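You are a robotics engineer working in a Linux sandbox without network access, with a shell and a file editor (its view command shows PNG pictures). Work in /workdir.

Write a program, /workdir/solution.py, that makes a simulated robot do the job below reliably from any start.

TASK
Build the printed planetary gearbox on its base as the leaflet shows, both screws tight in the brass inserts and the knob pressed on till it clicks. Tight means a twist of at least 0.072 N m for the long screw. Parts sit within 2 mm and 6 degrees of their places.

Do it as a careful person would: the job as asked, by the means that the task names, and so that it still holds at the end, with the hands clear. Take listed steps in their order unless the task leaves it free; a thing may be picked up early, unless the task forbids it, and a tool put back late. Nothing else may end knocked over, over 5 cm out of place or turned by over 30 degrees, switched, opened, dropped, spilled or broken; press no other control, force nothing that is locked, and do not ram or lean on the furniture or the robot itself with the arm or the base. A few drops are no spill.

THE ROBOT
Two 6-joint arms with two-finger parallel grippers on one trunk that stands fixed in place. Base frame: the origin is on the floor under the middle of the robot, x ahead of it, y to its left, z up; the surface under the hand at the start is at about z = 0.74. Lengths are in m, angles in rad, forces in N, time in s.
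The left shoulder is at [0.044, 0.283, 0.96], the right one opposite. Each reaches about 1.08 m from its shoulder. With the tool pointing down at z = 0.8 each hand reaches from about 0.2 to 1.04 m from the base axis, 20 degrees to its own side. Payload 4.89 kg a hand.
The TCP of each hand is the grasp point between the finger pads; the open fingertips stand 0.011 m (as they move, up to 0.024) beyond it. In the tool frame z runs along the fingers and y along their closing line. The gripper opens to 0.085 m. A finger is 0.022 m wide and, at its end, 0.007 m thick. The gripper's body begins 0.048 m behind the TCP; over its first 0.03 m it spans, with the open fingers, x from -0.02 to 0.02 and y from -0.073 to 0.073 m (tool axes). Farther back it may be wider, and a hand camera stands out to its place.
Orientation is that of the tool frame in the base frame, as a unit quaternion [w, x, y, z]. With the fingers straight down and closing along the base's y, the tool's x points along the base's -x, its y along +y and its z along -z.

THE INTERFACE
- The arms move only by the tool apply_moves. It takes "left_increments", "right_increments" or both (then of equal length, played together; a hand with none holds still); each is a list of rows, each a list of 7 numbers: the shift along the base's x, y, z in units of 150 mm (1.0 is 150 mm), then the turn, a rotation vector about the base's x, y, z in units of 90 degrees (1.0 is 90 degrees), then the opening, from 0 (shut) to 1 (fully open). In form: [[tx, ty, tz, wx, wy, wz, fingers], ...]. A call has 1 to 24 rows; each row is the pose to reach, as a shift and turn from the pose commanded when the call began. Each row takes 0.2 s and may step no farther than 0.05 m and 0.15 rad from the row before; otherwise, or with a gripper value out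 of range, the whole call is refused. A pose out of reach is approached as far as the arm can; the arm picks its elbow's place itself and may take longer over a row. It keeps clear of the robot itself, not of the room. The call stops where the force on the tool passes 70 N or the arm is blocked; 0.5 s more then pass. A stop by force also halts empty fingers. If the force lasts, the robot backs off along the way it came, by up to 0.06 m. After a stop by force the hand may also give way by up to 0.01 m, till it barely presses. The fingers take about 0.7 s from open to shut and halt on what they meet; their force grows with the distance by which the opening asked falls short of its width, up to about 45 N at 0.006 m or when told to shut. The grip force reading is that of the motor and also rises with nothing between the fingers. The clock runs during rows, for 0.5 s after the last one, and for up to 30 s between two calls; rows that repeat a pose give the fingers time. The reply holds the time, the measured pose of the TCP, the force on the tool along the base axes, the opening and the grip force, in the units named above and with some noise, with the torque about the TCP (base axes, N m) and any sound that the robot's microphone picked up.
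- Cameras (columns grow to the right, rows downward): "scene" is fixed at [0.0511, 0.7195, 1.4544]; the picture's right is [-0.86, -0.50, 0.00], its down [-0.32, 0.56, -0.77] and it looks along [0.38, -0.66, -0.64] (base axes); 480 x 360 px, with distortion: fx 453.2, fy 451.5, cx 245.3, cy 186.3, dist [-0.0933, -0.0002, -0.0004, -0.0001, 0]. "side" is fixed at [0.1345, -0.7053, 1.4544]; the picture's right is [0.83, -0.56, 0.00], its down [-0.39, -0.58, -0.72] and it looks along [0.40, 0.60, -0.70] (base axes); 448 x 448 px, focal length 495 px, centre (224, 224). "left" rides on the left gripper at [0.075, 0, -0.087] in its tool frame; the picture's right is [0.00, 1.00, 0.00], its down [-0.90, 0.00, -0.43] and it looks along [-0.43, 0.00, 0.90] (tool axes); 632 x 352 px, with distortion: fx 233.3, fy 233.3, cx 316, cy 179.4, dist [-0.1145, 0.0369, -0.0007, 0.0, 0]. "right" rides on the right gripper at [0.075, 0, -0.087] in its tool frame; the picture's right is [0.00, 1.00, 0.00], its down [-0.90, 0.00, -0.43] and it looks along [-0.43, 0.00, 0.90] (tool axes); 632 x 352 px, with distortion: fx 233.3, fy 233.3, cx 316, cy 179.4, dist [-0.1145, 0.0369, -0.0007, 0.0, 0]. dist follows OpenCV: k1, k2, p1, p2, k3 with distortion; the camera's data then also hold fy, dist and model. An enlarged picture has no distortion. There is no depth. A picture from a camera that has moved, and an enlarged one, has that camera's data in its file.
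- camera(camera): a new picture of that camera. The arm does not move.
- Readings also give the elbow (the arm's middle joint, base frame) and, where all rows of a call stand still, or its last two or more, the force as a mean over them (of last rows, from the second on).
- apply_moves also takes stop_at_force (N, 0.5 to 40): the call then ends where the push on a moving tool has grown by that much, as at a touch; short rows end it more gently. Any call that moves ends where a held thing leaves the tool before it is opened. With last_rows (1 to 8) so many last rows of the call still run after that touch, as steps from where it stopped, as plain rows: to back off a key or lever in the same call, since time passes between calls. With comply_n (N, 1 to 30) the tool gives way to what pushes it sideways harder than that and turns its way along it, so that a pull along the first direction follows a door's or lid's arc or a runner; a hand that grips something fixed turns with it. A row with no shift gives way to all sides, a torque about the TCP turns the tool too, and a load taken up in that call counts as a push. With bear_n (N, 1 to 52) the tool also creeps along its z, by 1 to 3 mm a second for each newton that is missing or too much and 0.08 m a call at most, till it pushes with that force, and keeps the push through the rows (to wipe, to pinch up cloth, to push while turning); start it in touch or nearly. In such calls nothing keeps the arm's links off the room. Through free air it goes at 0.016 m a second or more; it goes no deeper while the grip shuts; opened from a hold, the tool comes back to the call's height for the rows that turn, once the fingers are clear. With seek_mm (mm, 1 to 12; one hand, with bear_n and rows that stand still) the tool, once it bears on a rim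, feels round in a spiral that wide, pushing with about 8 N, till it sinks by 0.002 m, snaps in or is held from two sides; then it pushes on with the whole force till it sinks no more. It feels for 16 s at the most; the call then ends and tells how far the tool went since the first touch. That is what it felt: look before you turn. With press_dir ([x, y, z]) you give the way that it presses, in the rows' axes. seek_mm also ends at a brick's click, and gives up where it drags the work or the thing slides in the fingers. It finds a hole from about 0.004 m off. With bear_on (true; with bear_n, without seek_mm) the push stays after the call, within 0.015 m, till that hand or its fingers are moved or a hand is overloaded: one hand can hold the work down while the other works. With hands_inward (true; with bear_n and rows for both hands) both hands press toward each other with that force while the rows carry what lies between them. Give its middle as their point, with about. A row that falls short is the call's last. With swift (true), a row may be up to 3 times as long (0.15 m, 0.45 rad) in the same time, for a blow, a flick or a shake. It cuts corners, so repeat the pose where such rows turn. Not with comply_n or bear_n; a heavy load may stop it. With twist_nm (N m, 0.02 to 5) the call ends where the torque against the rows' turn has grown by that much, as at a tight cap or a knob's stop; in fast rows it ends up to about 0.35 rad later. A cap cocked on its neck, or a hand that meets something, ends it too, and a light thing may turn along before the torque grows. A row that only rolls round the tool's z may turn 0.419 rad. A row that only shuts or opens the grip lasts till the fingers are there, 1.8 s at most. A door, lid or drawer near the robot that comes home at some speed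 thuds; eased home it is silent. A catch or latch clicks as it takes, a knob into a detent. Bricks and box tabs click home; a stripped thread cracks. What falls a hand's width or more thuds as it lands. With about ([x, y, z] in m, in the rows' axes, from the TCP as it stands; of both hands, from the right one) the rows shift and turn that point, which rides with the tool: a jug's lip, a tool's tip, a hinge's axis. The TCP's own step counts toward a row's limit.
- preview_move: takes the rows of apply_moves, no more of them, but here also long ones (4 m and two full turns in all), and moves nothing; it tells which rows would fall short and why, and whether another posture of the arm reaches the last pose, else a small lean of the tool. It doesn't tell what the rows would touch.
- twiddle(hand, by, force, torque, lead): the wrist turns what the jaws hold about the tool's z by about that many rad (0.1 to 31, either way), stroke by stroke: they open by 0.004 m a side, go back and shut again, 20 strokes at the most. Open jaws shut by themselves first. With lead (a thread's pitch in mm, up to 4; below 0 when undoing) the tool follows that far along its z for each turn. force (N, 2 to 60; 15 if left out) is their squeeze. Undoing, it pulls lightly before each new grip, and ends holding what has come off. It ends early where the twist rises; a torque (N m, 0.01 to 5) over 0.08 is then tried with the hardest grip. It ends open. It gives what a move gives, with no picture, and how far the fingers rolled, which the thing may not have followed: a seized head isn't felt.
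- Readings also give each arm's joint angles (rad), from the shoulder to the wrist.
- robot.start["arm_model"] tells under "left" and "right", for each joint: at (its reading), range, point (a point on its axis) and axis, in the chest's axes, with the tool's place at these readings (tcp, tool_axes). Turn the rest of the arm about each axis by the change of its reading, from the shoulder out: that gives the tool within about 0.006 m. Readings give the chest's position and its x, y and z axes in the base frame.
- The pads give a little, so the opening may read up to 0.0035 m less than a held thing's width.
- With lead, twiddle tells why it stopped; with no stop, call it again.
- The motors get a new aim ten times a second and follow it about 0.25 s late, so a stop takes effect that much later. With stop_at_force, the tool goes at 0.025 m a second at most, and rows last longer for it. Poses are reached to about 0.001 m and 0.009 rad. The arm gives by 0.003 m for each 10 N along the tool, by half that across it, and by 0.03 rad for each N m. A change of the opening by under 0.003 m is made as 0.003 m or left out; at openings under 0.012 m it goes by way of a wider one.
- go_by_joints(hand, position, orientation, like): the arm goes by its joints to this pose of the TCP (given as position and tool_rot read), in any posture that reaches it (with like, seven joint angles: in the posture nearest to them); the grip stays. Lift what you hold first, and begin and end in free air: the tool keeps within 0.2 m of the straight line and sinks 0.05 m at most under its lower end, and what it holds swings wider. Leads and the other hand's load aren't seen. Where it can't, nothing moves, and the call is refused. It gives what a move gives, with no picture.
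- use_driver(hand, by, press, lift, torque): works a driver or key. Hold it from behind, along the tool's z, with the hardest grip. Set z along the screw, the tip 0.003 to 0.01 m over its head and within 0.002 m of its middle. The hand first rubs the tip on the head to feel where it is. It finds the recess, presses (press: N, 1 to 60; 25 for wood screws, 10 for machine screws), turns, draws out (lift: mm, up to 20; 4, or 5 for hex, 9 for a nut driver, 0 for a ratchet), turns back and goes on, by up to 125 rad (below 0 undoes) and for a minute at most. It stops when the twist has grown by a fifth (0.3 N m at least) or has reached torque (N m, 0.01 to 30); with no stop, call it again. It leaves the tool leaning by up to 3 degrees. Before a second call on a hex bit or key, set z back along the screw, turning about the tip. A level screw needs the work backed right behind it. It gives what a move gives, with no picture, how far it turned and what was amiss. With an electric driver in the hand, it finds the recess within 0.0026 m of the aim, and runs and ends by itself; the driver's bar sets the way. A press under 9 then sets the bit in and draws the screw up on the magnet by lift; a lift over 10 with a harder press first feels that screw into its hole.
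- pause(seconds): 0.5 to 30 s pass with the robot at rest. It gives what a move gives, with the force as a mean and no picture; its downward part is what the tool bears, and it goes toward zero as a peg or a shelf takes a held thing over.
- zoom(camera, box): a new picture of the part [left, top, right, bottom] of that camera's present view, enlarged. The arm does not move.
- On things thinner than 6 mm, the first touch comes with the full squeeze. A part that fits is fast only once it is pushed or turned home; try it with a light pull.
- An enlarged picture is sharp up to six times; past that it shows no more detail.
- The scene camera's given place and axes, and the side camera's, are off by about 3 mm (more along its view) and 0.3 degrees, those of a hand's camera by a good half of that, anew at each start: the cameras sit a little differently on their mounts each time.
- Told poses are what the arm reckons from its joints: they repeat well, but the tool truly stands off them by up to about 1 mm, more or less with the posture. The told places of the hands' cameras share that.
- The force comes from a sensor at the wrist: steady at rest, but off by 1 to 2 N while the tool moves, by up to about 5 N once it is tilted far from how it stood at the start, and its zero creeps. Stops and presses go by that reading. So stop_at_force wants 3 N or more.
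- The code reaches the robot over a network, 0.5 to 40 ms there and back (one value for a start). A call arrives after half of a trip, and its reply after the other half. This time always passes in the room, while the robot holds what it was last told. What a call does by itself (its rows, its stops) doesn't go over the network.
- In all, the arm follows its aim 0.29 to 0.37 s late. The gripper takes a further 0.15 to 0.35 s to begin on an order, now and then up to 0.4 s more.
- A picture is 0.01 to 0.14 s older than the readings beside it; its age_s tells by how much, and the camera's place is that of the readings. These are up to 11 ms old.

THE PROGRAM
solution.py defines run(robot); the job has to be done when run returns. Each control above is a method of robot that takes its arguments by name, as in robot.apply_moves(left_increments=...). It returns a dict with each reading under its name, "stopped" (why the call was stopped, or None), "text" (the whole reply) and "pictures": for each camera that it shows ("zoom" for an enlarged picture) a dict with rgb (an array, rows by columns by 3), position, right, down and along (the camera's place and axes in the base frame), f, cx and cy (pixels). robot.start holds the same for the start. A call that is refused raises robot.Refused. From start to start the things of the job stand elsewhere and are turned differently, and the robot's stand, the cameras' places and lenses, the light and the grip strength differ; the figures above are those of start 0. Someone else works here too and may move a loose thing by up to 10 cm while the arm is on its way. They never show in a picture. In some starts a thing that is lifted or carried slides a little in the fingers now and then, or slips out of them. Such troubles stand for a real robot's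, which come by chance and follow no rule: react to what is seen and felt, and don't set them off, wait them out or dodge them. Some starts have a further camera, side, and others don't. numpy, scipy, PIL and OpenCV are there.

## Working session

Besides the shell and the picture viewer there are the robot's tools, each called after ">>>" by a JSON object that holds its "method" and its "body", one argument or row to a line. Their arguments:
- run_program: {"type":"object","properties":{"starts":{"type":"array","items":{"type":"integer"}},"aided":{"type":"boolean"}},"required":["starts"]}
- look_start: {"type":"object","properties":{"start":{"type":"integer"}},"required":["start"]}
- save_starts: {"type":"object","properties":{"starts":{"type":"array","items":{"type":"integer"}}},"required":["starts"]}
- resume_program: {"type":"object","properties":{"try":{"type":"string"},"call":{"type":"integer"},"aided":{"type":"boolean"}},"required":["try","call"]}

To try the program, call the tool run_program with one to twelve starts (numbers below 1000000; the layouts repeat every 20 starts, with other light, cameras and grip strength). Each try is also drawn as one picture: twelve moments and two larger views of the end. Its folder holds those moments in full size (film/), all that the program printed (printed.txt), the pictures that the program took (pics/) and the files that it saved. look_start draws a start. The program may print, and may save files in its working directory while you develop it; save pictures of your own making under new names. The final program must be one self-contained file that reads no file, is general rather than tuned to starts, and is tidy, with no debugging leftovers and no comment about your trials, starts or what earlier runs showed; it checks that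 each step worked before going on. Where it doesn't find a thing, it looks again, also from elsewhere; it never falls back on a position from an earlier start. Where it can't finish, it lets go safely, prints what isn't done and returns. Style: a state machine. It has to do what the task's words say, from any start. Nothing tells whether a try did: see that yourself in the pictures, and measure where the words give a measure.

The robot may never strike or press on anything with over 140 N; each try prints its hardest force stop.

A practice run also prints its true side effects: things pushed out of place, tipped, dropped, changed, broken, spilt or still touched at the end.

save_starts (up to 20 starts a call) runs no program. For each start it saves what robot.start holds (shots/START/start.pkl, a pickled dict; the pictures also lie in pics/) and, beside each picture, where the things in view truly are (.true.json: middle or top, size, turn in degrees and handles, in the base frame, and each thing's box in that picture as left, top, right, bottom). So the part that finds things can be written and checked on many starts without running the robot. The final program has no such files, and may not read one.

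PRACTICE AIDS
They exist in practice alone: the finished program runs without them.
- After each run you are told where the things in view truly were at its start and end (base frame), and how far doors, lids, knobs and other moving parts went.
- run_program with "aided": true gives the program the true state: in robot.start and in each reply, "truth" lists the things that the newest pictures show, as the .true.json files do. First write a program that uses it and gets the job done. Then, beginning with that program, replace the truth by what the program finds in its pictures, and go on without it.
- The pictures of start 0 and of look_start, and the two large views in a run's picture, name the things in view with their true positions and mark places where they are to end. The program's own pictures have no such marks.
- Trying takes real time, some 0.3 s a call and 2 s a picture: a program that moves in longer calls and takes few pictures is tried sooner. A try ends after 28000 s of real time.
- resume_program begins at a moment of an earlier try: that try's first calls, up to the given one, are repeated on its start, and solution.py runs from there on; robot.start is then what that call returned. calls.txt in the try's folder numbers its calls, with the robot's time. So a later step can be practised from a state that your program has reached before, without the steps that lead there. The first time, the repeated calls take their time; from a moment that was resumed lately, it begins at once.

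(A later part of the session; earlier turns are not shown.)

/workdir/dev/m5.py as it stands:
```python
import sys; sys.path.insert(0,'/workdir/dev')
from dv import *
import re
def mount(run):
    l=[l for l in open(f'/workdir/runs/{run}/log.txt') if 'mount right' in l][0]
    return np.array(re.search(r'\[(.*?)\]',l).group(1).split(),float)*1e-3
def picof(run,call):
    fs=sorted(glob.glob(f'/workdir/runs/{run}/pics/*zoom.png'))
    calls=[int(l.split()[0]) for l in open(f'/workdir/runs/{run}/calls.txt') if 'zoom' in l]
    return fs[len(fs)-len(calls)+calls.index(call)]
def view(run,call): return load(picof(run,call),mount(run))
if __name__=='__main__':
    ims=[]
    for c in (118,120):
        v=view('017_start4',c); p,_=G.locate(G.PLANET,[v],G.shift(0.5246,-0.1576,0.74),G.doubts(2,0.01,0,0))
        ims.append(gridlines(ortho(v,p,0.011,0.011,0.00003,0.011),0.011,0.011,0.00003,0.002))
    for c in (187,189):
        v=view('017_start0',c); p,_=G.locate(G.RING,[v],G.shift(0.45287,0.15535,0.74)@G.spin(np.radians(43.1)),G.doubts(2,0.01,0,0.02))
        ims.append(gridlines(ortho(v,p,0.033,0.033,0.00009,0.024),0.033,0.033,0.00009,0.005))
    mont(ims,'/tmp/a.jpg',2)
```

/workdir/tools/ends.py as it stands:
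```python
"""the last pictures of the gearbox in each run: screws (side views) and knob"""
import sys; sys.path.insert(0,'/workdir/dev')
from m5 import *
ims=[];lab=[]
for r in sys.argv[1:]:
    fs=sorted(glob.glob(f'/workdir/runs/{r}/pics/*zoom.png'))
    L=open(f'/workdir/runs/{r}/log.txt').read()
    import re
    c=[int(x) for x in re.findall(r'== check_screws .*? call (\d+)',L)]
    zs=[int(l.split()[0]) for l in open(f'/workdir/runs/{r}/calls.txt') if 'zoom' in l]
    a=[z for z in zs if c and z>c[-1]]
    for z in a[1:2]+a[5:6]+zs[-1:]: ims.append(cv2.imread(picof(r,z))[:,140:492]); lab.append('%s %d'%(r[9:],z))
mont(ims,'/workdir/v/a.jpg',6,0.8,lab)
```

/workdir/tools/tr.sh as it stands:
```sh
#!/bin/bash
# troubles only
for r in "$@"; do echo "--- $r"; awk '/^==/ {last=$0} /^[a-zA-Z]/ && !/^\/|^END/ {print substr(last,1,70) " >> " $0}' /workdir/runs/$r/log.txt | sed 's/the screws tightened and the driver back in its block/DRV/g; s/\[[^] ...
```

>>> {"method": "run_program", "body": {
  "starts": [108,109,110,111,112,113,114,115]
}}

```text
start 108: the program ran to its end; ended at 1016 s after 560 calls; force stops 0; side effects: none; picture: runs/030_start108/film.png
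truly, at the start (base frame, m): gearbox base middle [0.45, -0.008, 0.755], turned -92.0 degrees; planet gear middle [0.477, 0.283, 0.746], turned -167.0 degrees; planet gear middle [0.56, 0.15, 0.746], turned 43.0 degrees; planet gear middle [0.476, 0.108, 0.746], turned 99.0 degrees; planet gear middle [0.517, 0.101, 0.746], turned -70.0 degrees; planet gear middle [0.362, -0.088, 0.746], turned 126.0 degrees; planet gear middle [0.327, 0.282, 0.746], turned 75.0 degrees; ball bearing middle [0.35, 0.096, 0.756], turned -84.0 degrees; ball bearing middle [0.406, 0.102, 0.756], turned -84.0 degrees; output carrier middle [0.307, -0.1, 0.757], turned 87.0 degrees; middle carrier middle [0.591, -0.083, 0.756], turned -29.0 degrees; sun gear middle [0.594, -0.22, 0.761], turned -110.0 degrees; dowel pin middle [0.434, -0.174, 0.785], turned -94.0 degrees; dowel pin middle [0.432, -0.209, 0.785], turned -94.0 degrees; ring gear middle [0.565, 0.012, 0.752], turned -86.0 degrees; ring gear middle [0.543, 0.222, 0.752], turned 9.0 degrees
truly, at the end (base frame, m): gearbox base middle [0.449, -0.008, 0.755], turned -92.0 degrees; planet gear middle [0.461, -0.018, 0.808], turned -160.0 degrees; planet gear middle [0.449, 0.005, 0.808], turned 37.0 degrees; planet gear middle [0.462, -0.017, 0.787], turned 106.0 degrees; planet gear middle [0.436, -0.016, 0.787], turned -21.0 degrees; planet gear middle [0.449, 0.006, 0.787], turned 41.0 degrees; planet gear middle [0.436, -0.017, 0.808], turned 157.0 degrees; ball bearing middle [0.449, -0.009, 0.825], turned -80.0 degrees; ball bearing middle [0.449, -0.009, 0.769], turned -79.0 degrees; output carrier middle [0.449, -0.009, 0.774], turned 88.0 degrees; middle carrier middle [0.449, -0.01, 0.797], turned -32.0 degrees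; dowel pin middle [0.427, 0.015, 0.789], turned -91.0 degrees; dowel pin middle [0.471, -0.032, 0.789], turned -91.0 degrees; ring gear middle [0.449, -0.009, 0.782], turned -92.0 degrees; ring gear middle [0.449, -0.009, 0.806], turned -2.0 degrees; gearbox cover middle [0.449, -0.009, 0.822], turned -92.0 degrees
END index 20 calls 560 real 3235 cpu 113 mem 287

start 109: the program ran to its end; ended at 1275 s after 662 calls; force stops 0; side effects: none; picture: runs/030_start109/film.png
truly, at the start (base frame, m): gearbox base middle [0.384, -0.131, 0.755], turned -82.0 degrees; planet gear middle [0.404, 0.07, 0.749], turned 84.0 degrees; planet gear middle [0.545, -0.128, 0.746], turned -100.0 degrees; planet gear middle [0.441, -0.019, 0.746], turned -56.0 degrees; planet gear middle [0.312, -0.03, 0.746], turned -46.0 degrees; planet gear middle [0.247, 0.25, 0.746], turned -131.0 degrees; planet gear middle [0.301, 0.225, 0.746], turned -44.0 degrees; ball bearing middle [0.323, 0.023, 0.756], turned -86.0 degrees; ball bearing middle [0.379, 0.026, 0.756], turned -86.0 degrees; output carrier middle [0.269, -0.449, 0.757], turned -179.0 degrees; middle carrier middle [0.27, -0.283, 0.756], turned -21.0 degrees; sun gear middle [0.289, -0.104, 0.761], turned 124.0 degrees; dowel pin middle [0.383, -0.25, 0.785], turned -97.0 degrees; dowel pin middle [0.379, -0.285, 0.785], turned -97.0 degrees; ring gear middle [0.56, -0.051, 0.752], turned -43.0 degrees; ring gear middle [0.516, 0.103, 0.752], turned -140.0 degrees
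truly, at the end (base frame, m): gearbox base middle [0.386, -0.132, 0.755], turned -82.0 degrees; planet gear middle [0.39, -0.146, 0.808], turned -19.0 degrees; planet gear middle [0.378, -0.118, 0.787], turned -79.0 degrees; planet gear middle [0.378, -0.145, 0.787], turned -146.0 degrees; planet gear middle [0.401, -0.131, 0.787], turned -27.0 degrees; ball bearing middle [0.386, -0.131, 0.825], turned -68.0 degrees; ball bearing middle [0.386, -0.131, 0.769], turned -89.0 degrees; output carrier middle [0.386, -0.131, 0.774], turned -119.0 degrees; middle carrier middle [0.387, -0.131, 0.797], turned -79.0 degrees; sun gear middle [0.386, -0.131, 0.823], turned 121.0 degrees; dowel pin middle [0.361, -0.112, 0.789], turned -93.0 degrees; dowel pin middle [0.411, -0.151, 0.789], turned -117.0 degrees; ring gear middle [0.386, -0.131, 0.806], turned 8.0 degrees; ring gear middle [0.386, -0.131, 0.782], turned -172.0 degrees; gearbox cover middle [0.386, -0.131, 0.822], turned -82.0 degrees; long screw middle [0.366, -0.157, 0.797], turned -4.0 degrees
END index 20 calls 662 real 3792 cpu 167 mem 289

start 110: the program ran to its end; ended at 1287 s after 657 calls; force stops 0; side effects: none; picture: runs/030_start110/film.png
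truly, at the start (base frame, m): gearbox base middle [0.435, 0.02, 0.755], turned -178.0 degrees; planet gear middle [0.371, 0.322, 0.746], turned 119.0 degrees; planet gear middle [0.315, 0.246, 0.752], turned -108.0 degrees; planet gear middle [0.344, 0.012, 0.746], turned 47.0 degrees; planet gear middle [0.243, 0.09, 0.746], turned 118.0 degrees; planet gear middle [0.518, 0.123, 0.746], turned -146.0 degrees; planet gear middle [0.434, 0.192, 0.746], turned 54.0 degrees; ball bearing middle [0.302, 0.107, 0.756], turned -90.0 degrees; ball bearing middle [0.358, 0.107, 0.756], turned -90.0 degrees; output carrier middle [0.268, -0.075, 0.757], turned 58.0 degrees; middle carrier middle [0.283, -0.362, 0.756], turned -80.0 degrees; sun gear middle [0.385, -0.095, 0.761], turned 162.0 degrees; dowel pin middle [0.358, -0.168, 0.785], turned -91.0 degrees; dowel pin middle [0.357, -0.203, 0.785], turned -91.0 degrees; ring gear middle [0.513, 0.235, 0.752], turned -125.0 degrees; ring gear middle [0.26, 0.309, 0.752], turned -174.0 degrees
truly, at the end (base frame, m): gearbox base middle [0.437, 0.02, 0.755], turned -179.0 degrees; planet gear middle [0.422, 0.019, 0.808], turned 159.0 degrees; planet gear middle [0.445, 0.007, 0.808], turned 159.0 degrees; planet gear middle [0.444, 0.033, 0.808], turned 45.0 degrees; planet gear middle [0.446, 0.032, 0.787], turned -179.0 degrees; planet gear middle [0.422, 0.021, 0.787], turned -90.0 degrees; planet gear middle [0.443, 0.006, 0.787], turned -179.0 degrees; ball bearing middle [0.437, 0.019, 0.825], turned -177.0 degrees; ball bearing middle [0.437, 0.02, 0.769], turned -95.0 degrees; output carrier middle [0.437, 0.02, 0.774], turned 54.0 degrees; middle carrier middle [0.437, 0.02, 0.797], turned -57.0 degrees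; sun gear middle [0.437, 0.019, 0.823], turned 161.0 degrees; dowel pin middle [0.458, 0.043, 0.789], turned -100.0 degrees; dowel pin middle [0.415, -0.003, 0.789], turned -77.0 degrees; ring gear middle [0.437, 0.019, 0.782], turned -89.0 degrees; ring gear middle [0.436, 0.019, 0.806], turned -179.0 degrees
END index 20 calls 657 real 3472 cpu 156 mem 355

start 111: the program ran to its end; ended at 1019 s after 530 calls; force stops 0; side effects: none; picture: runs/030_start111/film.png
truly, at the start (base frame, m): gearbox base middle [0.398, -0.063, 0.755], turned -84.0 degrees; planet gear middle [0.472, 0.166, 0.746], turned 74.0 degrees; planet gear middle [0.31, -0.039, 0.746], turned 70.0 degrees; planet gear middle [0.444, 0.277, 0.746], turned 149.0 degrees; planet gear middle [0.427, 0.199, 0.746], turned -17.0 degrees; planet gear middle [0.312, -0.117, 0.746], turned 72.0 degrees; planet gear middle [0.327, 0.152, 0.752], turned -172.0 degrees; ball bearing middle [0.278, 0.055, 0.756], turned -97.0 degrees; ball bearing middle [0.333, 0.048, 0.756], turned -97.0 degrees; output carrier middle [0.256, -0.081, 0.757], turned 104.0 degrees; middle carrier middle [0.238, -0.369, 0.756], turned 128.0 degrees; sun gear middle [0.226, -0.284, 0.761], turned 82.0 degrees; dowel pin middle [0.363, -0.175, 0.785], turned -88.0 degrees; dowel pin middle [0.364, -0.21, 0.785], turned -88.0 degrees; ring gear middle [0.526, -0.009, 0.752], turned -105.0 degrees; ring gear middle [0.463, 0.095, 0.752], turned 173.0 degrees
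truly, at the end (base frame, m): gearbox base middle [0.398, -0.062, 0.755], turned -84.0 degrees; planet gear middle [0.394, -0.047, 0.787], turned 1.0 degrees; planet gear middle [0.388, -0.073, 0.787], turned 2.0 degrees; planet gear middle [0.394, -0.048, 0.808], turned -87.0 degrees; planet gear middle [0.413, -0.066, 0.808], turned -54.0 degrees; planet gear middle [0.413, -0.065, 0.787], turned 64.0 degrees; planet gear middle [0.388, -0.072, 0.808], turned -85.0 degrees; ball bearing middle [0.398, -0.062, 0.825], turned -115.0 degrees; ball bearing middle [0.398, -0.062, 0.769], turned -93.0 degrees; output carrier middle [0.398, -0.062, 0.774], turned 105.0 degrees; middle carrier middle [0.398, -0.062, 0.797], turned 105.0 degrees; sun gear middle [0.398, -0.062, 0.823], turned 70.0 degrees; dowel pin middle [0.373, -0.042, 0.789], turned -95.0 degrees; dowel pin middle [0.423, -0.082, 0.789], turned -73.0 degrees; ring gear middle [0.398, -0.062, 0.782], turned -84.0 degrees; ring gear middle [0.399, -0.061, 0.806], turned -173.0 degrees
END index 20 calls 530 real 3060 cpu 116 mem 282

start 112: the program ran to its end; ended at 1205 s after 584 calls; force stops 0; side effects: none; picture: runs/030_start112/film.png
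truly, at the start (base frame, m): gearbox base middle [0.554, -0.147, 0.755], turned 174.0 degrees; planet gear middle [0.281, -0.034, 0.746], turned 97.0 degrees; planet gear middle [0.53, -0.013, 0.746], turned -114.0 degrees; planet gear middle [0.357, -0.108, 0.746], turned -176.0 degrees; planet gear middle [0.267, -0.147, 0.746], turned 32.0 degrees; planet gear middle [0.344, -0.201, 0.746], turned -101.0 degrees; planet gear middle [0.494, 0.203, 0.746], turned -38.0 degrees; ball bearing middle [0.352, 0.007, 0.756], turned -90.0 degrees; ball bearing middle [0.408, 0.007, 0.756], turned -90.0 degrees; output carrier middle [0.403, -0.448, 0.757], turned 155.0 degrees; middle carrier middle [0.423, -0.112, 0.756], turned -87.0 degrees; sun gear middle [0.28, -0.422, 0.761], turned -141.0 degrees; dowel pin middle [0.41, -0.25, 0.785], turned -90.0 degrees; dowel pin middle [0.41, -0.285, 0.785], turned -90.0 degrees; ring gear middle [0.495, 0.084, 0.752], turned 43.0 degrees; ring gear middle [0.602, 0.18, 0.752], turned -77.0 degrees
truly, at the end (base frame, m): gearbox base middle [0.555, -0.147, 0.755], turned 173.0 degrees; planet gear middle [0.542, -0.14, 0.787], turned 59.0 degrees; planet gear middle [0.568, -0.14, 0.787], turned -96.0 degrees; planet gear middle [0.544, -0.137, 0.808], turned 117.0 degrees; planet gear middle [0.57, -0.142, 0.808], turned 42.0 degrees; planet gear middle [0.553, -0.162, 0.808], turned -49.0 degrees; planet gear middle [0.555, -0.162, 0.787], turned 23.0 degrees; ball bearing middle [0.555, -0.147, 0.825], turned -94.0 degrees; ball bearing middle [0.555, -0.147, 0.769], turned -89.0 degrees; output carrier middle [0.555, -0.147, 0.774], turned 151.0 degrees; middle carrier middle [0.556, -0.147, 0.797], turned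 -100.0 degrees; sun gear middle [0.555, -0.147, 0.823], turned -131.0 degrees; dowel pin middle [0.53, -0.167, 0.789], turned -89.0 degrees; dowel pin middle [0.58, -0.128, 0.789], turned -89.0 degrees; ring gear middle [0.555, -0.148, 0.806], turned -7.0 degrees; ring gear middle [0.555, -0.148, 0.782], turned -97.0 degrees
END index 20 calls 581 real 6223 cpu 116 mem 287

start 113: the program ran to its end; ended at 1053 s after 546 calls; force stops 0; side effects: none; picture: runs/030_start113/film.png
truly, at the start (base frame, m): gearbox base middle [0.462, -0.021, 0.755], turned -5.0 degrees; planet gear middle [0.23, 0.094, 0.746], turned -46.0 degrees; planet gear middle [0.348, -0.105, 0.746], turned 136.0 degrees; planet gear middle [0.489, -0.118, 0.746], turned 32.0 degrees; planet gear middle [0.518, 0.222, 0.746], turned 153.0 degrees; planet gear middle [0.557, -0.174, 0.746], turned 80.0 degrees; planet gear middle [0.494, 0.097, 0.746], turned -101.0 degrees; ball bearing middle [0.301, 0.01, 0.756], turned -84.0 degrees; ball bearing middle [0.357, 0.016, 0.756], turned -84.0 degrees; output carrier middle [0.252, -0.392, 0.757], turned -2.0 degrees; middle carrier middle [0.323, -0.44, 0.756], turned -46.0 degrees; sun gear middle [0.219, -0.305, 0.761], turned -30.0 degrees; dowel pin middle [0.386, -0.236, 0.785], turned -93.0 degrees; dowel pin middle [0.385, -0.271, 0.785], turned -93.0 degrees; ring gear middle [0.287, -0.122, 0.752], turned 1.0 degrees; ring gear middle [0.604, 0.154, 0.752], turned -112.0 degrees
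truly, at the end (base frame, m): gearbox base middle [0.463, -0.019, 0.755], turned -4.0 degrees; planet gear middle [0.456, -0.007, 0.808], turned -55.0 degrees; planet gear middle [0.478, -0.018, 0.787], turned 117.0 degrees; planet gear middle [0.455, -0.033, 0.808], turned 70.0 degrees; planet gear middle [0.478, -0.02, 0.808], turned 126.0 degrees; planet gear middle [0.455, -0.007, 0.787], turned -7.0 degrees; planet gear middle [0.457, -0.033, 0.787], turned 175.0 degrees; ball bearing middle [0.463, -0.02, 0.825], turned -88.0 degrees; ball bearing middle [0.463, -0.019, 0.769], turned -80.0 degrees; output carrier middle [0.464, -0.019, 0.774], turned 3.0 degrees; middle carrier middle [0.463, -0.02, 0.797], turned -3.0 degrees; sun gear middle [0.463, -0.019, 0.823], turned -25.0 degrees; dowel pin middle [0.439, -0.04, 0.789], turned -86.0 degrees; dowel pin middle [0.487, 0.001, 0.789], turned -61.0 degrees; ring gear middle [0.463, -0.019, 0.782], turned -4.0 degrees; ring gear middle [0.463, -0.02, 0.806], turned -94.0 degrees
END index 20 calls 546 real 2958 cpu 102 mem 283

start 114: the program ran to its end; ended at 1563 s after 762 calls; force stops 0; side effects: none; picture: runs/030_start114/film.png
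truly, at the start (base frame, m): gearbox base middle [0.402, 0.06, 0.755], turned 15.0 degrees; planet gear middle [0.514, 0.405, 0.746], turned -20.0 degrees; planet gear middle [0.631, 0.108, 0.746], turned 126.0 degrees; planet gear middle [0.664, 0.15, 0.746], turned -112.0 degrees; planet gear middle [0.53, 0.038, 0.746], turned 128.0 degrees; planet gear middle [0.322, 0.307, 0.746], turned -112.0 degrees; planet gear middle [0.551, 0.128, 0.746], turned 109.0 degrees; ball bearing middle [0.402, 0.157, 0.756], turned -90.0 degrees; ball bearing middle [0.458, 0.157, 0.756], turned -90.0 degrees; output carrier middle [0.406, -0.061, 0.757], turned 167.0 degrees; middle carrier middle [0.618, 0.027, 0.756], turned 124.0 degrees; sun gear middle [0.331, -0.161, 0.761], turned -106.0 degrees; dowel pin middle [0.471, -0.138, 0.785], turned -89.0 degrees; dowel pin middle [0.471, -0.173, 0.785], turned -89.0 degrees; ring gear middle [0.645, 0.3, 0.752], turned 137.0 degrees; ring gear middle [0.547, 0.266, 0.752], turned -80.0 degrees
truly, at the end (base frame, m): gearbox base middle [0.402, 0.06, 0.755], turned 15.0 degrees; planet gear middle [0.413, 0.071, 0.808], turned -84.0 degrees; planet gear middle [0.404, 0.047, 0.808], turned 38.0 degrees; planet gear middle [0.387, 0.066, 0.808], turned -48.0 degrees; planet gear middle [0.412, 0.071, 0.787], turned -150.0 degrees; planet gear middle [0.405, 0.046, 0.787], turned -179.0 degrees; planet gear middle [0.387, 0.065, 0.787], turned 125.0 degrees; ball bearing middle [0.402, 0.062, 0.829], turned -105.0 degrees; ball bearing middle [0.401, 0.061, 0.769], turned -89.0 degrees; output carrier middle [0.402, 0.061, 0.774], turned 164.0 degrees; middle carrier middle [0.401, 0.062, 0.797], turned 161.0 degrees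; sun gear middle [0.402, 0.062, 0.823], turned -123.0 degrees; dowel pin middle [0.417, 0.088, 0.789], turned -87.0 degrees; dowel pin middle [0.386, 0.033, 0.789], turned -110.0 degrees; ring gear middle [0.401, 0.061, 0.806], turned 15.0 degrees; ring gear middle [0.401, 0.061, 0.782], turned -165.0 degrees
END index 20 calls 762 real 4142 cpu 329 mem 485

start 115: the program ran to its end; ended at 1114 s after 582 calls; force stops 0; side effects: none; picture: runs/030_start115/film.png
truly, at the start (base frame, m): gearbox base middle [0.414, -0.178, 0.755], turned -104.0 degrees; planet gear middle [0.491, -0.06, 0.746], turned 75.0 degrees; planet gear middle [0.428, 0.043, 0.746], turned 77.0 degrees; planet gear middle [0.47, 0.012, 0.746], turned -28.0 degrees; planet gear middle [0.224, -0.023, 0.746], turned -169.0 degrees; planet gear middle [0.464, 0.081, 0.746], turned -175.0 degrees; planet gear middle [0.403, -0.077, 0.746], turned -106.0 degrees; ball bearing middle [0.29, -0.014, 0.756], turned -94.0 degrees; ball bearing middle [0.346, -0.018, 0.756], turned -94.0 degrees; output carrier middle [0.268, -0.495, 0.757], turned 159.0 degrees; middle carrier middle [0.552, -0.295, 0.756], turned 136.0 degrees; sun gear middle [0.45, -0.453, 0.761], turned -40.0 degrees; dowel pin middle [0.38, -0.306, 0.785], turned -87.0 degrees; dowel pin middle [0.382, -0.341, 0.785], turned -87.0 degrees; ring gear middle [0.544, -0.185, 0.752], turned 40.0 degrees; ring gear middle [0.271, -0.113, 0.752], turned -150.0 degrees
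truly, at the end (base frame, m): gearbox base middle [0.416, -0.178, 0.755], turned -104.0 degrees; planet gear middle [0.431, -0.183, 0.808], turned -170.0 degrees; planet gear middle [0.42, -0.192, 0.787], turned 150.0 degrees; planet gear middle [0.414, -0.163, 0.808], turned -106.0 degrees; planet gear middle [0.402, -0.174, 0.787], turned -173.0 degrees; planet gear middle [0.427, -0.167, 0.787], turned -145.0 degrees; planet gear middle [0.405, -0.187, 0.808], turned 104.0 degrees; ball bearing middle [0.416, -0.178, 0.825], turned -82.0 degrees; ball bearing middle [0.416, -0.178, 0.769], turned -90.0 degrees; output carrier middle [0.416, -0.178, 0.774], turned 164.0 degrees; middle carrier middle [0.417, -0.178, 0.797], turned 101.0 degrees; sun gear middle [0.416, -0.178, 0.823], turned -67.0 degrees; dowel pin middle [0.4, -0.15, 0.789], turned -69.0 degrees; dowel pin middle [0.433, -0.205, 0.789], turned -74.0 degrees; ring gear middle [0.416, -0.178, 0.806], turned -14.0 degrees; ring gear middle [0.416, -0.178, 0.782], turned -104.0 degrees
END index 20 calls 582 real 3302 cpu 113 mem 289
```

```bash
cd /workdir; tools/tr.sh 030_start108 030_start109 030_start110 030_start111 030_start112 030_start113 030_start114 030_start115; python3 tools/ends.py 030_start108 030_start109 030_start110 030_start111 030_start112 030_start113 030_start114 030_start115
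```

```text
--- 030_start108
== report call 560 t=1016 >> The gearbox is built.
--- 030_start109
== insert call 310 t=604 >> planet 2 of stage 2: it met something on the way down
== insert call 318 t=614 >> planet 2 of stage 2: it met something on the way down
== pick call 349 t=672 >> planet 3 of stage 2: it does not lie as it seemed to
== check call 482 t=899 >> the bearing in the cover: it does not sit in its place
== report call 662 t=1275 >> The gearbox is built.
--- 030_start110
== insert call 211 t=411 >> the lower ring: it does not go in
== pick call 282 t=540 >> planet 1 of stage 2: it slipped out of the fingers
== carry call 432 t=798 >> the bearing in the cover: it slipped out of the fingers
== carry call  >> DRV: the block is not where it was
== carry call  >> DRV: the block is not where it was
== report call 657 t=1287 >> The gearbox is built.
--- 030_start111
== report call 530 t=1019 >> The gearbox is built.
--- 030_start112
== drive call  >> DRV: the controller broke the call off; the robot may have moved
== drive call  >> DRV: the controller broke the call off; the robot may have moved
== drive call  >> DRV: the controller broke the call off; the robot may have moved
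== report call 581 t=1205 >> The gearbox is built.
--- 030_start113
== report call 546 t=1053 >> The gearbox is built.
--- 030_start114
== carry call 371 t=663 >> the cover: it slipped out of the fingers
== carry call 393 t=713 >> the cover: it slipped out of the fingers
== check call 500 t=1036 >> the bearing in the cover: it does not sit in its place
== check call 542 t=1109 >> the bearing in the cover: it does not sit in its place
== check_screws [DRV >> DRV: the gearbox is not where it was
== report call 762 t=1563 >> The gearbox is built.
--- 030_start115
== pick call 91 t=219 >> planet 1 of stage 1: it slipped out of the fingers
== pick call 190 t=383 >> dowel 2: it slipped out of the fingers
== report call 582 t=1114 >> The gearbox is built.
```

```bash
cd /workdir; awk '/== choose \[the bearing in the cover/ {p=1} /== pick \[screw 1/ {p=0} p' runs/030_start114/log.txt | cut -c1-190
```

```text
== choose [the bearing in the cover] call 476 t=996 real 2082 cpu 268
    plan left [ 402.12  157.84  779.74] yaw  -15.0 tilt  0.0 part [ 402.12  157.84  753.00] yaw   90.0 tilt  0.0
== pick [the bearing in the cover] call 476 t=996 real 2082 cpu 268
    measure_part   #480 [ 401.99  156.87  753.01] yaw   90.0 tilt  0.1 share 0.93  moved -0.13 -0.98  0.01
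    measure_part   #480 [ 401.94  156.82  752.99] yaw   90.0 tilt  0.1 share 0.91  moved -0.04 -0.05 -0.02
      go<pick              #481 l [ 401.82  157.14  788.49] yaw  -14.9 tilt  0.2 err  -0.2   0.3   0.2 F   0.2  -1.2  -0.3 w 30.4 
      go<pick              #482 l [ 401.72  157.24  779.89] yaw  -14.9 tilt  0.2 err  -0.3   0.4   0.1 F  -0.1  -0.8   0.2 w 30.4 
      set_fingers<pick     #483 l [ 401.62  157.14  779.29] yaw  -14.9 tilt  0.2 err  -0.4   0.3  -0.5 F  -0.2  -0.7   0.1 w 22.0 
      go<rise              #484 l [ 402.12  157.04  819.09] yaw  -14.9 tilt  0.2 err   0.1   0.2  -0.7 F  -0.6  -1.0  -0.5 w 22.0 
    grasp          #485 [ 402.41  157.02  793.26] yaw   90.0 tilt  0.4 share 0.98  in tool  0.26  0.01 -0.13 
== carry [the bearing in the cover] call 485 t=1009 real 2097 cpu 268
    grasp          #487 [ 422.54   55.10  888.37] yaw   90.9 tilt  0.4 share 0.93  in tool  0.27  0.03 -0.14 
    measure_stack  #488 [ 401.61   60.34  740.00] yaw   16.0 tilt  0.0 share 0.59  moved  0.41  0.42  0.00
== insert [the bearing in the cover] call 488 t=1013 real 2104 cpu 270
      go<insert            #489 l [ 401.57   60.77  914.51] yaw  -14.0 tilt  0.2 err   0.1   0.3  -0.6 F  -0.3  -1.0  -0.2 w 22.0 
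      go<insert            #490 l [ 401.47   60.77  872.81] yaw  -14.0 tilt  0.4 err   0.0   0.3  -0.3 F  -0.5  -1.1   0.2 w 22.0 
      go<insert            #491 l [ 401.87   60.57  852.41] yaw  -14.0 tilt  0.4 err   0.4   0.1   7.7 F  -0.5  -0.9   0.6 w 22.0 STOP
      bear<insert          #492 l [ 402.17   60.67  850.51] yaw  -14.0 tilt  0.4 err   0.7   0.2  -1.9 F  -1.4   0.2   7.2 w 22.0 
      go<insert            #493 l [ 401.87   61.07  850.51] yaw  -14.0 tilt  0.4 err  -0.3   0.4   0.0 F  -0.5  -1.1   3.1 w 22.0 
      go<insert            #494 l [ 401.57   60.67  850.21] yaw  -14.0 tilt  0.4 err   0.1   0.2   5.5 F  -0.5  -0.7   0.6 w 22.0 STOP
== release [the bearing in the cover] call 494 t=1025 real 2187 cpu 270
      set_fingers<let_go   #495 l [ 401.67   60.67  850.31] yaw  -14.0 tilt  0.4 err  -0.3   0.1   0.1 F  -0.4  -0.7   0.2 w 26.7 
      go<rise              #496 l [ 401.17   61.07  880.21] yaw  -14.0 tilt  0.4 err  -0.8   0.5   0.0 F  -0.1  -0.9  -0.6 w 26.7 
== press [the bearing in the cover] call 496 t=1029 real 2199 cpu 270
      go<press             #497 l [ 401.27   60.67  862.31] yaw  -14.0 tilt  0.2 err  -0.3   0.3  -0.2 F  -0.2  -0.8  -0.1 w 12.8 
      go<press             #498 l [ 401.57   60.37  857.51] yaw  -14.0 tilt  0.2 err  -0.0   0.0   9.0 F  -0.2  -0.9   0.9 w 12.8 STOP
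      bear<press           #499 l [ 401.57   60.27  857.41] yaw  -14.0 tilt  0.0 err  -0.0  -0.1  -0.1 F  -1.6  -0.6  14.4 w 12.8 
      go<press             #500 l [ 400.87   61.17  882.41] yaw  -14.0 tilt  0.2 err  -0.7   0.8  -1.1 F  -0.3  -1.0  -0.2 w 12.8 
== check [the bearing in the cover] call 500 t=1036 real 2247 cpu 270
      go<rise              #501 l [ 401.07   60.87  912.01] yaw  -14.0 tilt  0.2 err  -0.5   0.5  -1.5 F  -0.5  -0.8  -0.3 w 12.8 
    check          #502 [ 402.35   59.91  824.46] yaw   91.0 tilt  1.5 share 0.98  moved  0.74 -0.43  2.46
    check          #504 [ 401.47   60.16  826.08] yaw   91.0 tilt  0.2 share 0.90  moved -0.14 -0.17  4.08
    check          #506 [ 401.42   60.22  825.95] yaw   91.0 tilt  0.2 share 0.88  moved -0.19 -0.12  3.95
the bearing in the cover: it does not sit in its place
== recover [the bearing in the cover] call 506 t=1045 real 2258 cpu 271
      set_fingers<back_off #509 l [ 400.91   60.47  911.83] yaw  -45.4 tilt  0.2 err   0.0  -0.1   0.0 F  -0.1  -0.8  -0.1 w 29.9 
      go<back_off          #510 l [ 400.51   60.57  951.93] yaw  -45.4 tilt  0.2 err  -0.6   0.1   0.1 F  -0.2  -0.9  -0.4 w 29.9 
== choose [the bearing in the cover] call 510 t=1051 real 2262 cpu 271
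== search [the bearing in the cover] call 510 t=1051 real 2262 cpu 271
    inspect        #516 [ 401.48   60.30  825.61] yaw -160.4 tilt  0.1 share 0.86  moved -0.13 -0.04 -11.39
== choose [the bearing in the cover] call 516 t=1061 real 2278 cpu 277
    plan left [ 401.48   60.25  852.35] yaw  -10.4 tilt  0.1 part [ 401.48   60.30  825.61] yaw -160.4 tilt  0.1
== pick [the bearing in the cover] call 516 t=1061 real 2278 cpu 277
    measure_part   #520 [ 401.46   60.37  826.37] yaw -160.4 tilt  0.1 share 0.86  moved -0.02  0.07  0.75
    measure_part   #520 [ 401.52   60.37  826.38] yaw -160.4 tilt  0.1 share 0.83  moved  0.05 -0.01  0.01
      go<pick              #521 l [ 401.58   61.32  862.23] yaw  -10.7 tilt  0.3 err   0.1   0.9   0.6 F   0.4  -1.1  -0.3 w 30.4 
      settle<pick          #522 l [ 401.18   59.42  861.53] yaw  -10.7 tilt  0.3 err  -0.2  -0.2   0.4 F   0.0  -1.0   0.1 w 30.4 
      settle<pick          #523 l [ 401.68   60.12  861.43] yaw  -10.7 tilt  0.3 err   0.0  -0.1   0.2 F  -0.1  -0.9  -0.2 w 30.4 
      go<pick              #524 l [ 401.48   61.02  853.53] yaw  -10.7 tilt  0.3 err  -0.2   0.8   0.4 F   0.1  -0.9   0.2 w 30.4 
      set_fingers<pick     #525 l [ 401.48   61.02  853.63] yaw  -10.7 tilt  0.3 err  -0.2   0.8   0.5 F   0.1  -1.0   0.3 w 21.5 
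      go<rise              #526 l [ 401.68   60.62  893.63] yaw  -10.7 tilt  0.3 err   0.0   0.4   0.5 F  -0.2  -1.2  -0.7 w 21.5 
    grasp          #527 [ 401.61   60.74  866.25] yaw -160.4 tilt  0.1 share 0.91  in tool  0.08  0.01  0.02 
== carry [the bearing in the cover] call 527 t=1083 real 2329 cpu 278
    grasp          #529 [ 423.08   55.40  889.36] yaw -164.2 tilt  0.4 share 0.89  in tool  0.07  0.04  0.02 
    measure_stack  #530 [ 401.32   60.35  740.00] yaw   16.1 tilt  0.0 share 0.58  moved -0.29  0.01 -0.00
== insert [the bearing in the cover] call 530 t=1085 real 2334 cpu 278
      go<insert            #531 l [ 401.29   60.54  916.64] yaw  -14.5 tilt  0.6 err   0.1   0.3   0.4 F  -0.1  -1.0  -0.4 w 21.5 
      go<insert            #532 l [ 401.39   60.24  875.04] yaw  -14.5 tilt  0.6 err   0.2   0.0   0.8 F  -0.4  -1.0  -0.2 w 21.5 
      go<insert            #533 l [ 401.29   60.54  853.14] yaw  -14.5 tilt  0.6 err   0.1   0.3   8.5 F   0.0  -1.2   0.2 w 21.5 STOP
      bear<insert          #534 l [ 401.49   60.34  851.74] yaw  -14.5 tilt  0.6 err   0.3   0.1  -1.4 F  -1.1   0.1   6.9 w 21.5 
      go<insert            #535 l [ 401.49   60.34  851.74] yaw  -14.5 tilt  0.6 err   0.0   0.0   0.0 F  -0.5  -0.3   3.1 w 21.5 
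      go<insert            #536 l [ 401.59   60.34  851.24] yaw  -14.1 tilt  0.4 err   0.4   0.1   6.6 F  -0.5  -0.8  -0.1 w 21.5 STOP
== release [the bearing in the cover] call 536 t=1098 real 2436 cpu 279
      set_fingers<let_go   #537 l [ 401.59   60.34  851.44] yaw  -14.1 tilt  0.4 err   0.3   0.1   0.2 F  -0.5  -0.8   0.1 w 27.3 
      go<rise              #538 l [ 401.19   60.74  881.54] yaw  -14.1 tilt  0.4 err  -0.1   0.5   0.3 F  -0.5  -0.8  -0.7 w 27.3 
== press [the bearing in the cover] call 538 t=1101 real 2443 cpu 279
      go<press             #539 l [ 401.19   60.94  862.84] yaw  -14.1 tilt  0.4 err  -0.1   0.6   0.3 F  -0.2  -0.6  -0.1 w 11.9 
      go<press             #540 l [ 401.49   60.64  857.44] yaw  -14.1 tilt  0.4 err   0.2   0.3   8.9 F  -0.3  -0.7   0.1 w 11.9 STOP
      bear<press           #541 l [ 401.59   60.64  857.34] yaw  -14.1 tilt  0.3 err   0.3   0.3  -0.1 F  -2.5   0.2  14.4 w 11.9 
      go<press             #542 l [ 400.99   60.64  882.14] yaw  -14.3 tilt  0.5 err  -0.3   0.3  -1.4 F  -0.2  -0.9  -0.9 w 11.9 
== check [the bearing in the cover] call 542 t=1109 real 2489 cpu 279
      go<rise              #543 l [ 401.09   60.64  911.64] yaw  -14.3 tilt  0.5 err  -0.2   0.3  -1.9 F  -0.5  -0.9  -0.4 w 11.9 
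    check          #544 [ 402.66   60.55  824.77] yaw -163.9 tilt  1.4 share 0.98  moved  1.35  0.20  2.77
    check          #546 [ 401.92   60.72  826.04] yaw -163.9 tilt  0.2 share 0.91  moved  0.60  0.38  4.04
    check          #548 [ 401.91   60.69  826.13] yaw -163.9 tilt  0.1 share 0.89  moved  0.59  0.35  4.13
the bearing in the cover: it does not sit in its place
== recover [the bearing in the cover] call 548 t=1118 real 2500 cpu 280
      set_fingers<back_off #551 l [ 401.30   60.84  913.01] yaw  -45.9 tilt  0.6 err   0.0   0.0   0.0 F  -0.3  -0.8  -0.6 w 29.9 
      go<back_off          #552 l [ 402.00   60.94  952.71] yaw  -45.9 tilt  0.6 err   0.3   0.1  -0.3 F  -0.4  -0.8  -0.4 w 29.9 
== choose [the bearing in the cover] call 552 t=1124 real 2505 cpu 280
== search [the bearing in the cover] call 552 t=1124 real 2505 cpu 280
    inspect        #558 [ 401.81   60.68  826.57] yaw   79.6 tilt  0.2 share 0.87  moved  0.49  0.33 -10.43
== choose [the bearing in the cover] call 558 t=1134 real 2523 cpu 287
    plan left [ 401.90   60.61  853.30] yaw  -10.4 tilt  0.2 part [ 401.81   60.68  826.57] yaw   79.6 tilt  0.2
== pick [the bearing in the cover] call 558 t=1134 real 2524 cpu 287
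    measure_part   #562 [ 401.74   60.64  826.29] yaw   79.6 tilt  0.2 share 0.85  moved -0.07 -0.03 -0.27
    measure_part   #562 [ 401.67   60.56  826.31] yaw   79.6 tilt  0.2 share 0.82  moved -0.07 -0.08  0.01
      go<pick              #563 l [ 401.60   60.90  861.63] yaw  -10.2 tilt  0.2 err  -0.1   0.2   0.1 F   0.3  -0.9  -0.5 w 30.4 
      go<pick              #564 l [ 401.60   60.70  853.03] yaw  -10.2 tilt  0.3 err  -0.1   0.0   0.0 F  -0.1  -0.7   0.1 w 30.4 
      set_fingers<pick     #565 l [ 401.70   60.60  853.03] yaw  -10.2 tilt  0.2 err  -0.0  -0.1   0.0 F  -0.2  -0.7   0.2 w 21.5 
      go<rise              #566 l [ 401.90   60.50  892.53] yaw  -10.2 tilt  0.2 err   0.2  -0.2  -0.5 F  -0.2  -1.2  -0.4 w 21.5 
    grasp          #567 [ 402.03   60.50  865.66] yaw   79.6 tilt  0.0 share 0.91  in tool  0.23  0.02 -0.05 
== carry [the bearing in the cover] call 567 t=1154 real 2560 cpu 287
    grasp          #569 [ 422.26   52.51  888.93] yaw   68.7 tilt  0.6 share 0.94  in tool  0.25  0.04 -0.07 
    measure_stack  #570 [ 401.62   60.18  740.00] yaw   16.1 tilt  0.0 share 0.52  moved  0.30 -0.16  0.00
== insert [the bearing in the cover] call 570 t=1156 real 2566 cpu 288
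      go<insert            #571 l [ 401.85   59.58  915.10] yaw  -21.1 tilt  0.7 err   0.1  -0.4  -0.5 F   0.2  -0.9  -0.6 w 21.5 
      go<insert            #572 l [ 401.95   59.38  873.70] yaw  -21.1 tilt  0.7 err   0.2  -0.6   0.0 F  -0.1  -1.0  -0.5 w 21.5 
      settle<insert        #573 l [ 401.65   59.48  873.50] yaw  -21.1 tilt  0.7 err   0.1  -0.9  -0.2 F  -0.1  -0.9  -0.2 w 21.5 
      go<insert            #574 l [ 401.55   60.18  852.70] yaw  -21.1 tilt  0.7 err  -0.0  -0.2   7.9 F  -0.3  -1.3   0.4 w 21.5 STOP
      bear<insert          #575 l [ 401.65   59.88  851.10] yaw  -21.1 tilt  0.8 err   0.1  -0.5  -1.6 F  -1.4  -0.0   7.2 w 21.5 
      go<insert            #576 l [ 401.65   59.88  851.10] yaw  -21.1 tilt  0.7 err   0.0   0.0   0.0 F  -0.8  -0.6   3.1 w 21.5 
      go<insert            #577 l [ 401.75   59.88  850.90] yaw  -21.1 tilt  0.3 err   0.2  -0.5   6.1 F  -0.2  -1.2   0.1 w 21.5 STOP
== release [the bearing in the cover] call 577 t=1170 real 2649 cpu 288
      set_fingers<let_go   #578 l [ 401.75   59.88  850.90] yaw  -21.1 tilt  0.3 err   0.2  -0.4   0.0 F  -0.2  -1.2  -0.0 w 27.3 
      go<rise              #579 l [ 401.75   59.98  881.30] yaw  -21.1 tilt  0.3 err   0.2  -0.3   0.4 F  -0.3  -0.8  -0.9 w 27.3 
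== press [the bearing in the cover] call 579 t=1173 real 2654 cpu 288
      go<press             #580 l [ 401.45   59.98  863.00] yaw  -21.1 tilt  0.3 err  -0.2  -0.2   0.5 F  -0.2  -1.0  -0.4 w 11.9 
      go<press             #581 l [ 401.75   59.68  857.20] yaw  -21.1 tilt  0.3 err   0.1  -0.5   8.7 F  -0.4  -1.2   0.8 w 11.9 STOP
      bear<press           #582 l [ 401.85   59.48  857.10] yaw  -21.1 tilt  0.1 err   0.2  -0.7  -0.1 F  -3.1   1.3  14.3 w 12.5 
      go<press             #583 l [ 401.85   60.98  882.70] yaw  -21.6 tilt  0.4 err   0.2   0.8  -0.8 F  -0.3  -0.8  -0.7 w 11.9 
== check [the bearing in the cover] call 583 t=1181 real 2704 cpu 288
      go<rise              #584 l [ 402.05   60.88  912.10] yaw  -21.6 tilt  0.3 err   0.4   0.7  -1.4 F  -0.5  -1.0  -0.7 w 11.9 
    check          #585 [ 403.08   59.64  823.51] yaw   68.6 tilt  2.2 share 0.74  moved  1.47 -0.55  1.51
== choose [screw 1] call 585 t=1182 real 2706 cpu 288
    plan left [ 471.34 -207.89  828.49] yaw -164.3 tilt  0.0 part [ 471.34 -207.89  746.00] yaw  -89.3 tilt  0.0
```

```bash
cd /workdir; awk '/== choose \[the cover/ {p=1} /== choose \[the bearing in the cover/ {p=0} p' runs/030_start114/log.txt | cut -c1-170
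```

```text
== choose [the cover] call 359 t=645 real 1534 cpu 100
    plan left [ 571.19 -122.35  770.28] yaw  -69.8 tilt  0.0 part [ 571.19 -122.35  750.00] yaw   20.2 tilt  0.0
== pick [the cover] call 359 t=645 real 1534 cpu 101
    measure_part   #363 [ 571.40 -122.55  749.91] yaw   20.1 tilt  0.3 share 0.85  moved  0.21 -0.20 -0.09
    measure_part   #363 [ 571.47 -122.61  749.87] yaw   20.1 tilt  0.3 share 0.86  moved  0.07 -0.05 -0.04
      go<pick              #364 l [ 571.52 -121.61  780.86] yaw  -70.0 tilt  0.4 err   0.1   1.0  -0.5 F   0.0  -0.9   0.1 w 70.5 
      settle<pick          #365 l [ 572.32 -122.31  782.16] yaw  -70.0 tilt  0.4 err   1.0   0.9   0.4 F  -0.7  -0.6   0.1 w 70.5 
      settle<pick          #366 l [ 571.02 -121.81  780.76] yaw  -70.0 tilt  0.4 err   0.4   1.5  -0.5 F  -0.2  -0.6   0.2 w 70.5 
      settle<pick          #367 l [ 571.82 -122.91  781.96] yaw  -70.0 tilt  0.4 err   1.0   0.8   0.3 F   0.1  -0.6   0.4 w 70.5 
      go<pick              #368 l [ 571.52 -122.71  769.66] yaw  -70.0 tilt  0.4 err   0.7   1.0  -0.5 F   0.0  -0.5   0.7 w 70.5 
      set_fingers<pick     #369 l [ 571.42 -122.81  769.76] yaw  -70.0 tilt  0.3 err   0.6   0.9  -0.4 F   0.0  -0.5   0.7 w 58.0 
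      go<rise              #370 l [ 571.22 -122.61  810.06] yaw  -70.0 tilt  0.3 err   0.4   1.1  -0.1 F  -0.0  -0.5  -0.6 w 58.0 
    grasp          #371 [ 571.39 -122.42  790.33] yaw   20.0 tilt  0.3 share 0.94  in tool  0.06  0.03  0.06 
== carry [the cover] call 371 t=663 real 1559 cpu 101
      #372 apply_moves: heard: thud | stopped in row 7 (left hand): the held thing left the tool; the commanded pose is now the measured one
      go<travel            #373 l [ 542.06  -79.12  909.44] yaw  -50.7 tilt  0.3 err 101.2 -149.2   0.2 F   0.2  -0.9   0.0 w 0.0 STOP
the cover: it slipped out of the fingers
== recover [the cover] call 373 t=666 real 1563 cpu 101
      set_fingers<back_off #376 l [ 542.06  -79.12  909.44] yaw  -50.7 tilt  0.3 err   0.0  -0.1   0.0 F   0.4  -0.9   0.0 w 70.5 
      go<back_off          #377 l [ 541.36  -78.82  949.34] yaw  -50.7 tilt  0.3 err  -0.5   0.1  -0.1 F  -0.2  -0.7  -0.2 w 70.5 
== choose [the cover] call 377 t=672 real 1569 cpu 101
== search [the cover] call 377 t=672 real 1569 cpu 101
    inspect        #383 [ 527.13  -71.27  739.92] yaw    1.8 tilt  0.2 share 0.88  moved -14.80  7.57 -29.08
== choose [the cover] call 383 t=682 real 1597 cpu 118
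    plan left [ 527.19  -71.22  760.20] yaw    1.8 tilt  0.2 part [ 527.13  -71.27  739.92] yaw    1.8 tilt  0.2
== pick [the cover] call 383 t=682 real 1597 cpu 118
    measure_part   #387 [ 527.15  -71.18  740.00] yaw    1.9 tilt  0.1 share 0.95  moved  0.02  0.09  0.08
    measure_part   #387 [ 527.13  -71.11  739.99] yaw    1.9 tilt  0.1 share 0.95  moved -0.02  0.07 -0.01
      go<pick              #388 l [ 526.58  -70.65  771.52] yaw    1.9 tilt  0.0 err  -0.6   0.5   0.0 F   0.2  -0.8   0.1 w 70.5 
      settle<pick          #389 l [ 527.38  -71.35  771.52] yaw    1.9 tilt  0.0 err  -0.2   0.2   0.1 F   0.0  -0.7  -0.0 w 70.5 
      go<pick              #390 l [ 527.38  -71.45  760.42] yaw    1.9 tilt  0.0 err  -0.2   0.1   0.1 F  -0.1  -0.7   0.6 w 70.5 
      set_fingers<pick     #391 l [ 527.38  -71.45  760.52] yaw    1.9 tilt  0.0 err  -0.2   0.1   0.2 F  -0.1  -0.6   0.6 w 58.0 
      go<rise              #392 l [ 526.78  -71.55  800.62] yaw    1.9 tilt  0.0 err  -0.8   0.0   0.3 F  -0.5  -0.5  -0.7 w 58.0 
    grasp          #393 [ 526.71  -71.49  780.35] yaw    1.9 tilt  0.0 share 0.93  in tool  0.06  0.04 -0.04 
== carry [the cover] call 393 t=713 real 1626 cpu 118
      #394 apply_moves: stopped in row 13 (left hand): the held thing left the tool; the commanded pose is now the measured one
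      go<travel            #395 l [ 440.29   69.78  909.43] yaw   15.1 tilt  0.4 err  -0.6  -0.3  -0.1 F  -0.3  -0.5   0.1 w 0.0 STOP
the cover: it slipped out of the fingers
== recover [the cover] call 395 t=717 real 1635 cpu 119
      set_fingers<back_off #398 l [ 440.29   69.78  909.43] yaw   15.1 tilt  0.4 err   0.0   0.0   0.0 F  -0.3  -0.5   0.1 w 69.9 
      go<back_off          #399 l [ 440.19   70.28  949.03] yaw   15.1 tilt  0.3 err   0.1   0.6  -0.4 F  -0.3  -0.5  -0.2 w 70.5 
== choose [the cover] call 399 t=723 real 1642 cpu 119
== search [the cover] call 399 t=723 real 1642 cpu 119
    inspect        #405 [ 432.07   72.48  757.84] yaw   94.1 tilt 176.6 share 0.13  moved -8.03  2.69 -21.16
      go<park              #407 l [ 350.26  680.31 1149.67] yaw    0.0 tilt  0.4 err   0.3   0.3  -0.3 F  -0.3  -0.9   0.2 w 85.3 
      go<rise              #408 r [ 349.57 -679.58 1120.35] yaw   -0.1 tilt  0.1 err  -0.1   0.2   0.4 F   0.8  -0.7  -0.3 w 85.3 
      go<take_survey       #409 r [ 591.27 -519.38 1120.05] yaw   -0.1 tilt  0.1 err   0.3   0.6   0.1 F   0.9   0.1   0.2 w 85.3 
      go<take_survey       #411 r [ 590.88 -289.64 1119.98] yaw   -0.1 tilt  0.1 err  -0.1   0.4  -0.0 F   0.7   0.2   0.3 w 85.3 
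      go<take_survey       #413 r [ 590.87  -39.70 1120.18] yaw   -0.1 tilt  0.1 err  -0.1   0.3   0.2 F   0.4   0.1   0.1 w 85.3 
      go<take_survey       #415 r [ 590.86  160.31 1120.17] yaw   -0.1 tilt  0.1 err  -0.1   0.3   0.2 F   0.3   0.1   0.5 w 85.3 
      go<take_survey       #417 r [ 350.50  159.84 1119.70] yaw   -0.1 tilt  0.1 err  -0.5  -0.2  -0.3 F  -0.0  -0.5  -0.1 w 85.3 
      go<take_survey       #419 r [ 350.58  -40.04 1120.08] yaw   -0.1 tilt  0.1 err  -0.4  -0.0   0.1 F   0.4  -0.8   0.0 w 85.3 
      go<take_survey       #421 r [ 351.21 -289.03 1120.21] yaw   -0.1 tilt  0.1 err   0.2   1.0   0.2 F   0.2  -1.0   0.0 w 85.3 
      go<take_survey       #423 r [ 350.61 -519.95 1119.71] yaw   -0.1 tilt  0.1 err  -0.4   0.0  -0.3 F   0.2  -1.1   0.1 w 85.3 
    inspect        #430 [ 436.23  -93.56  752.32] yaw  141.1 tilt 25.2 share 0.60  moved -0.58 -0.83 -16.68
      go<park              #431 r [ 349.57 -679.89 1149.56] yaw   -0.0 tilt  0.2 err  -0.4   0.1  -0.4 F   0.4  -0.9   0.2 w 85.3 
    inspect        #438 [ 743.78   80.55  747.06] yaw  -21.3 tilt 173.8 share 0.09  moved  7.37 -1.91 -21.94
    inspect        #444 [ 730.86  223.04  749.82] yaw  107.6 tilt 177.5 share 0.10  moved 12.35 12.97 -19.18
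    inspect        #450 [ 401.36   60.17  820.29] yaw  106.4 tilt 174.0 share 0.47  moved -0.69  0.66 -26.71
    inspect        #456 [ 423.27   67.28  766.93] yaw  -72.4 tilt 25.3 share 0.15  moved -16.83 -2.51 -12.07
== choose [the cover] call 456 t=937 real 1990 cpu 265
    plan left [ 446.40  -80.97  770.02] yaw   51.1 tilt 18.1 part [ 436.23  -93.56  752.32] yaw  141.1 tilt 25.2
== pick [the cover] call 456 t=937 real 1991 cpu 266
    measure_part   #460 [ 436.71  -93.72  751.91] yaw  141.1 tilt 25.0 share 0.68  moved  0.48 -0.16 -0.41
    measure_part   #460 [ 436.56  -93.79  751.88] yaw  141.1 tilt 25.0 share 0.68  moved -0.15 -0.07 -0.03
      go<pick              #461 l [ 449.11  -77.72  782.57] yaw   51.3 tilt 18.1 err  -0.3   0.3   0.3 F  -0.7  -0.5  -0.1 w 70.5 
      go<pick              #462 l [ 446.71  -81.12  769.47] yaw   51.3 tilt 18.1 err  -0.1   0.1  -0.2 F  -1.1  -0.2  -0.1 w 69.9 
      set_fingers<pick     #463 l [ 446.71  -81.12  769.47] yaw   51.3 tilt 18.3 err  -0.1   0.1  -0.2 F  -1.1  -0.1  -0.0 w 58.0 
      go<rise              #464 l [ 446.61  -81.02  809.17] yaw   51.3 tilt 18.3 err  -0.2   0.2  -0.5 F  -1.0  -0.3  -0.7 w 58.0 
    grasp          #465 [ 436.46  -93.81  791.69] yaw  141.4 tilt 25.0 share 0.64  in tool  0.40  0.00  0.17 
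== carry [the cover] call 465 t=976 real 2027 cpu 267
    grasp          #467 [ 439.91   69.82  893.58] yaw  105.1 tilt  0.4 share 0.64  in tool  0.42  0.03  0.19 
    measure_stack  #468 [ 401.20   59.92  740.00] yaw   15.9 tilt  0.0 share 0.78  moved -0.84  0.41 -0.00
    dowel_drift    #468 [ 416.74   87.69  749.99] yaw  -89.1 tilt  0.4 share 0.58  moved  0.06 -0.03 -0.01
    dowel_drift    #468 [ 385.73   32.13  750.00] yaw -104.1 tilt  0.1 share 0.72  moved  0.00  0.01 -0.00
== insert [the cover] call 468 t=980 real 2035 cpu 267
      go<insert            #469 l [ 408.30   62.71  915.69] yaw   16.0 tilt  6.5 err   0.1   0.7  -0.8 F   0.2  -1.2  -0.5 w 58.0 
      go<insert            #470 l [ 408.60   62.41  869.89] yaw   16.0 tilt  6.5 err   0.4   0.4  -0.1 F   0.1  -1.1  -0.1 w 58.0 
      settle<insert        #471 l [ 408.60   62.41  869.59] yaw   16.0 tilt  6.5 err   0.5   0.6  -0.4 F   0.0  -1.2   0.1 w 58.0 
      go<insert            #472 l [ 408.60   62.11  841.19] yaw   16.0 tilt  6.6 err   0.3   0.4   5.2 F  -0.2  -1.3   1.0 w 58.0 STOP
== release [the cover] call 472 t=992 real 2070 cpu 267
      set_fingers<let_go   #473 l [ 408.60   62.11  841.29] yaw   16.0 tilt  6.6 err   0.4   0.4   0.1 F  -0.0  -1.1   0.4 w 63.2 
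      go<rise              #474 l [ 408.10   62.31  871.09] yaw   16.0 tilt  6.6 err  -0.1   0.6  -0.1 F  -0.1  -1.0  -0.4 w 63.2 
== check [the cover] call 474 t=995 real 2078 cpu 267
      go<rise              #475 l [ 408.30   62.31  901.09] yaw   16.0 tilt  6.6 err   0.1   0.6  -0.1 F  -0.4  -0.8  -0.3 w 63.2 
    check          #476 [ 401.20   60.27  818.20] yaw  106.0 tilt  0.2 share 0.59  moved -0.00  0.35  0.20
```

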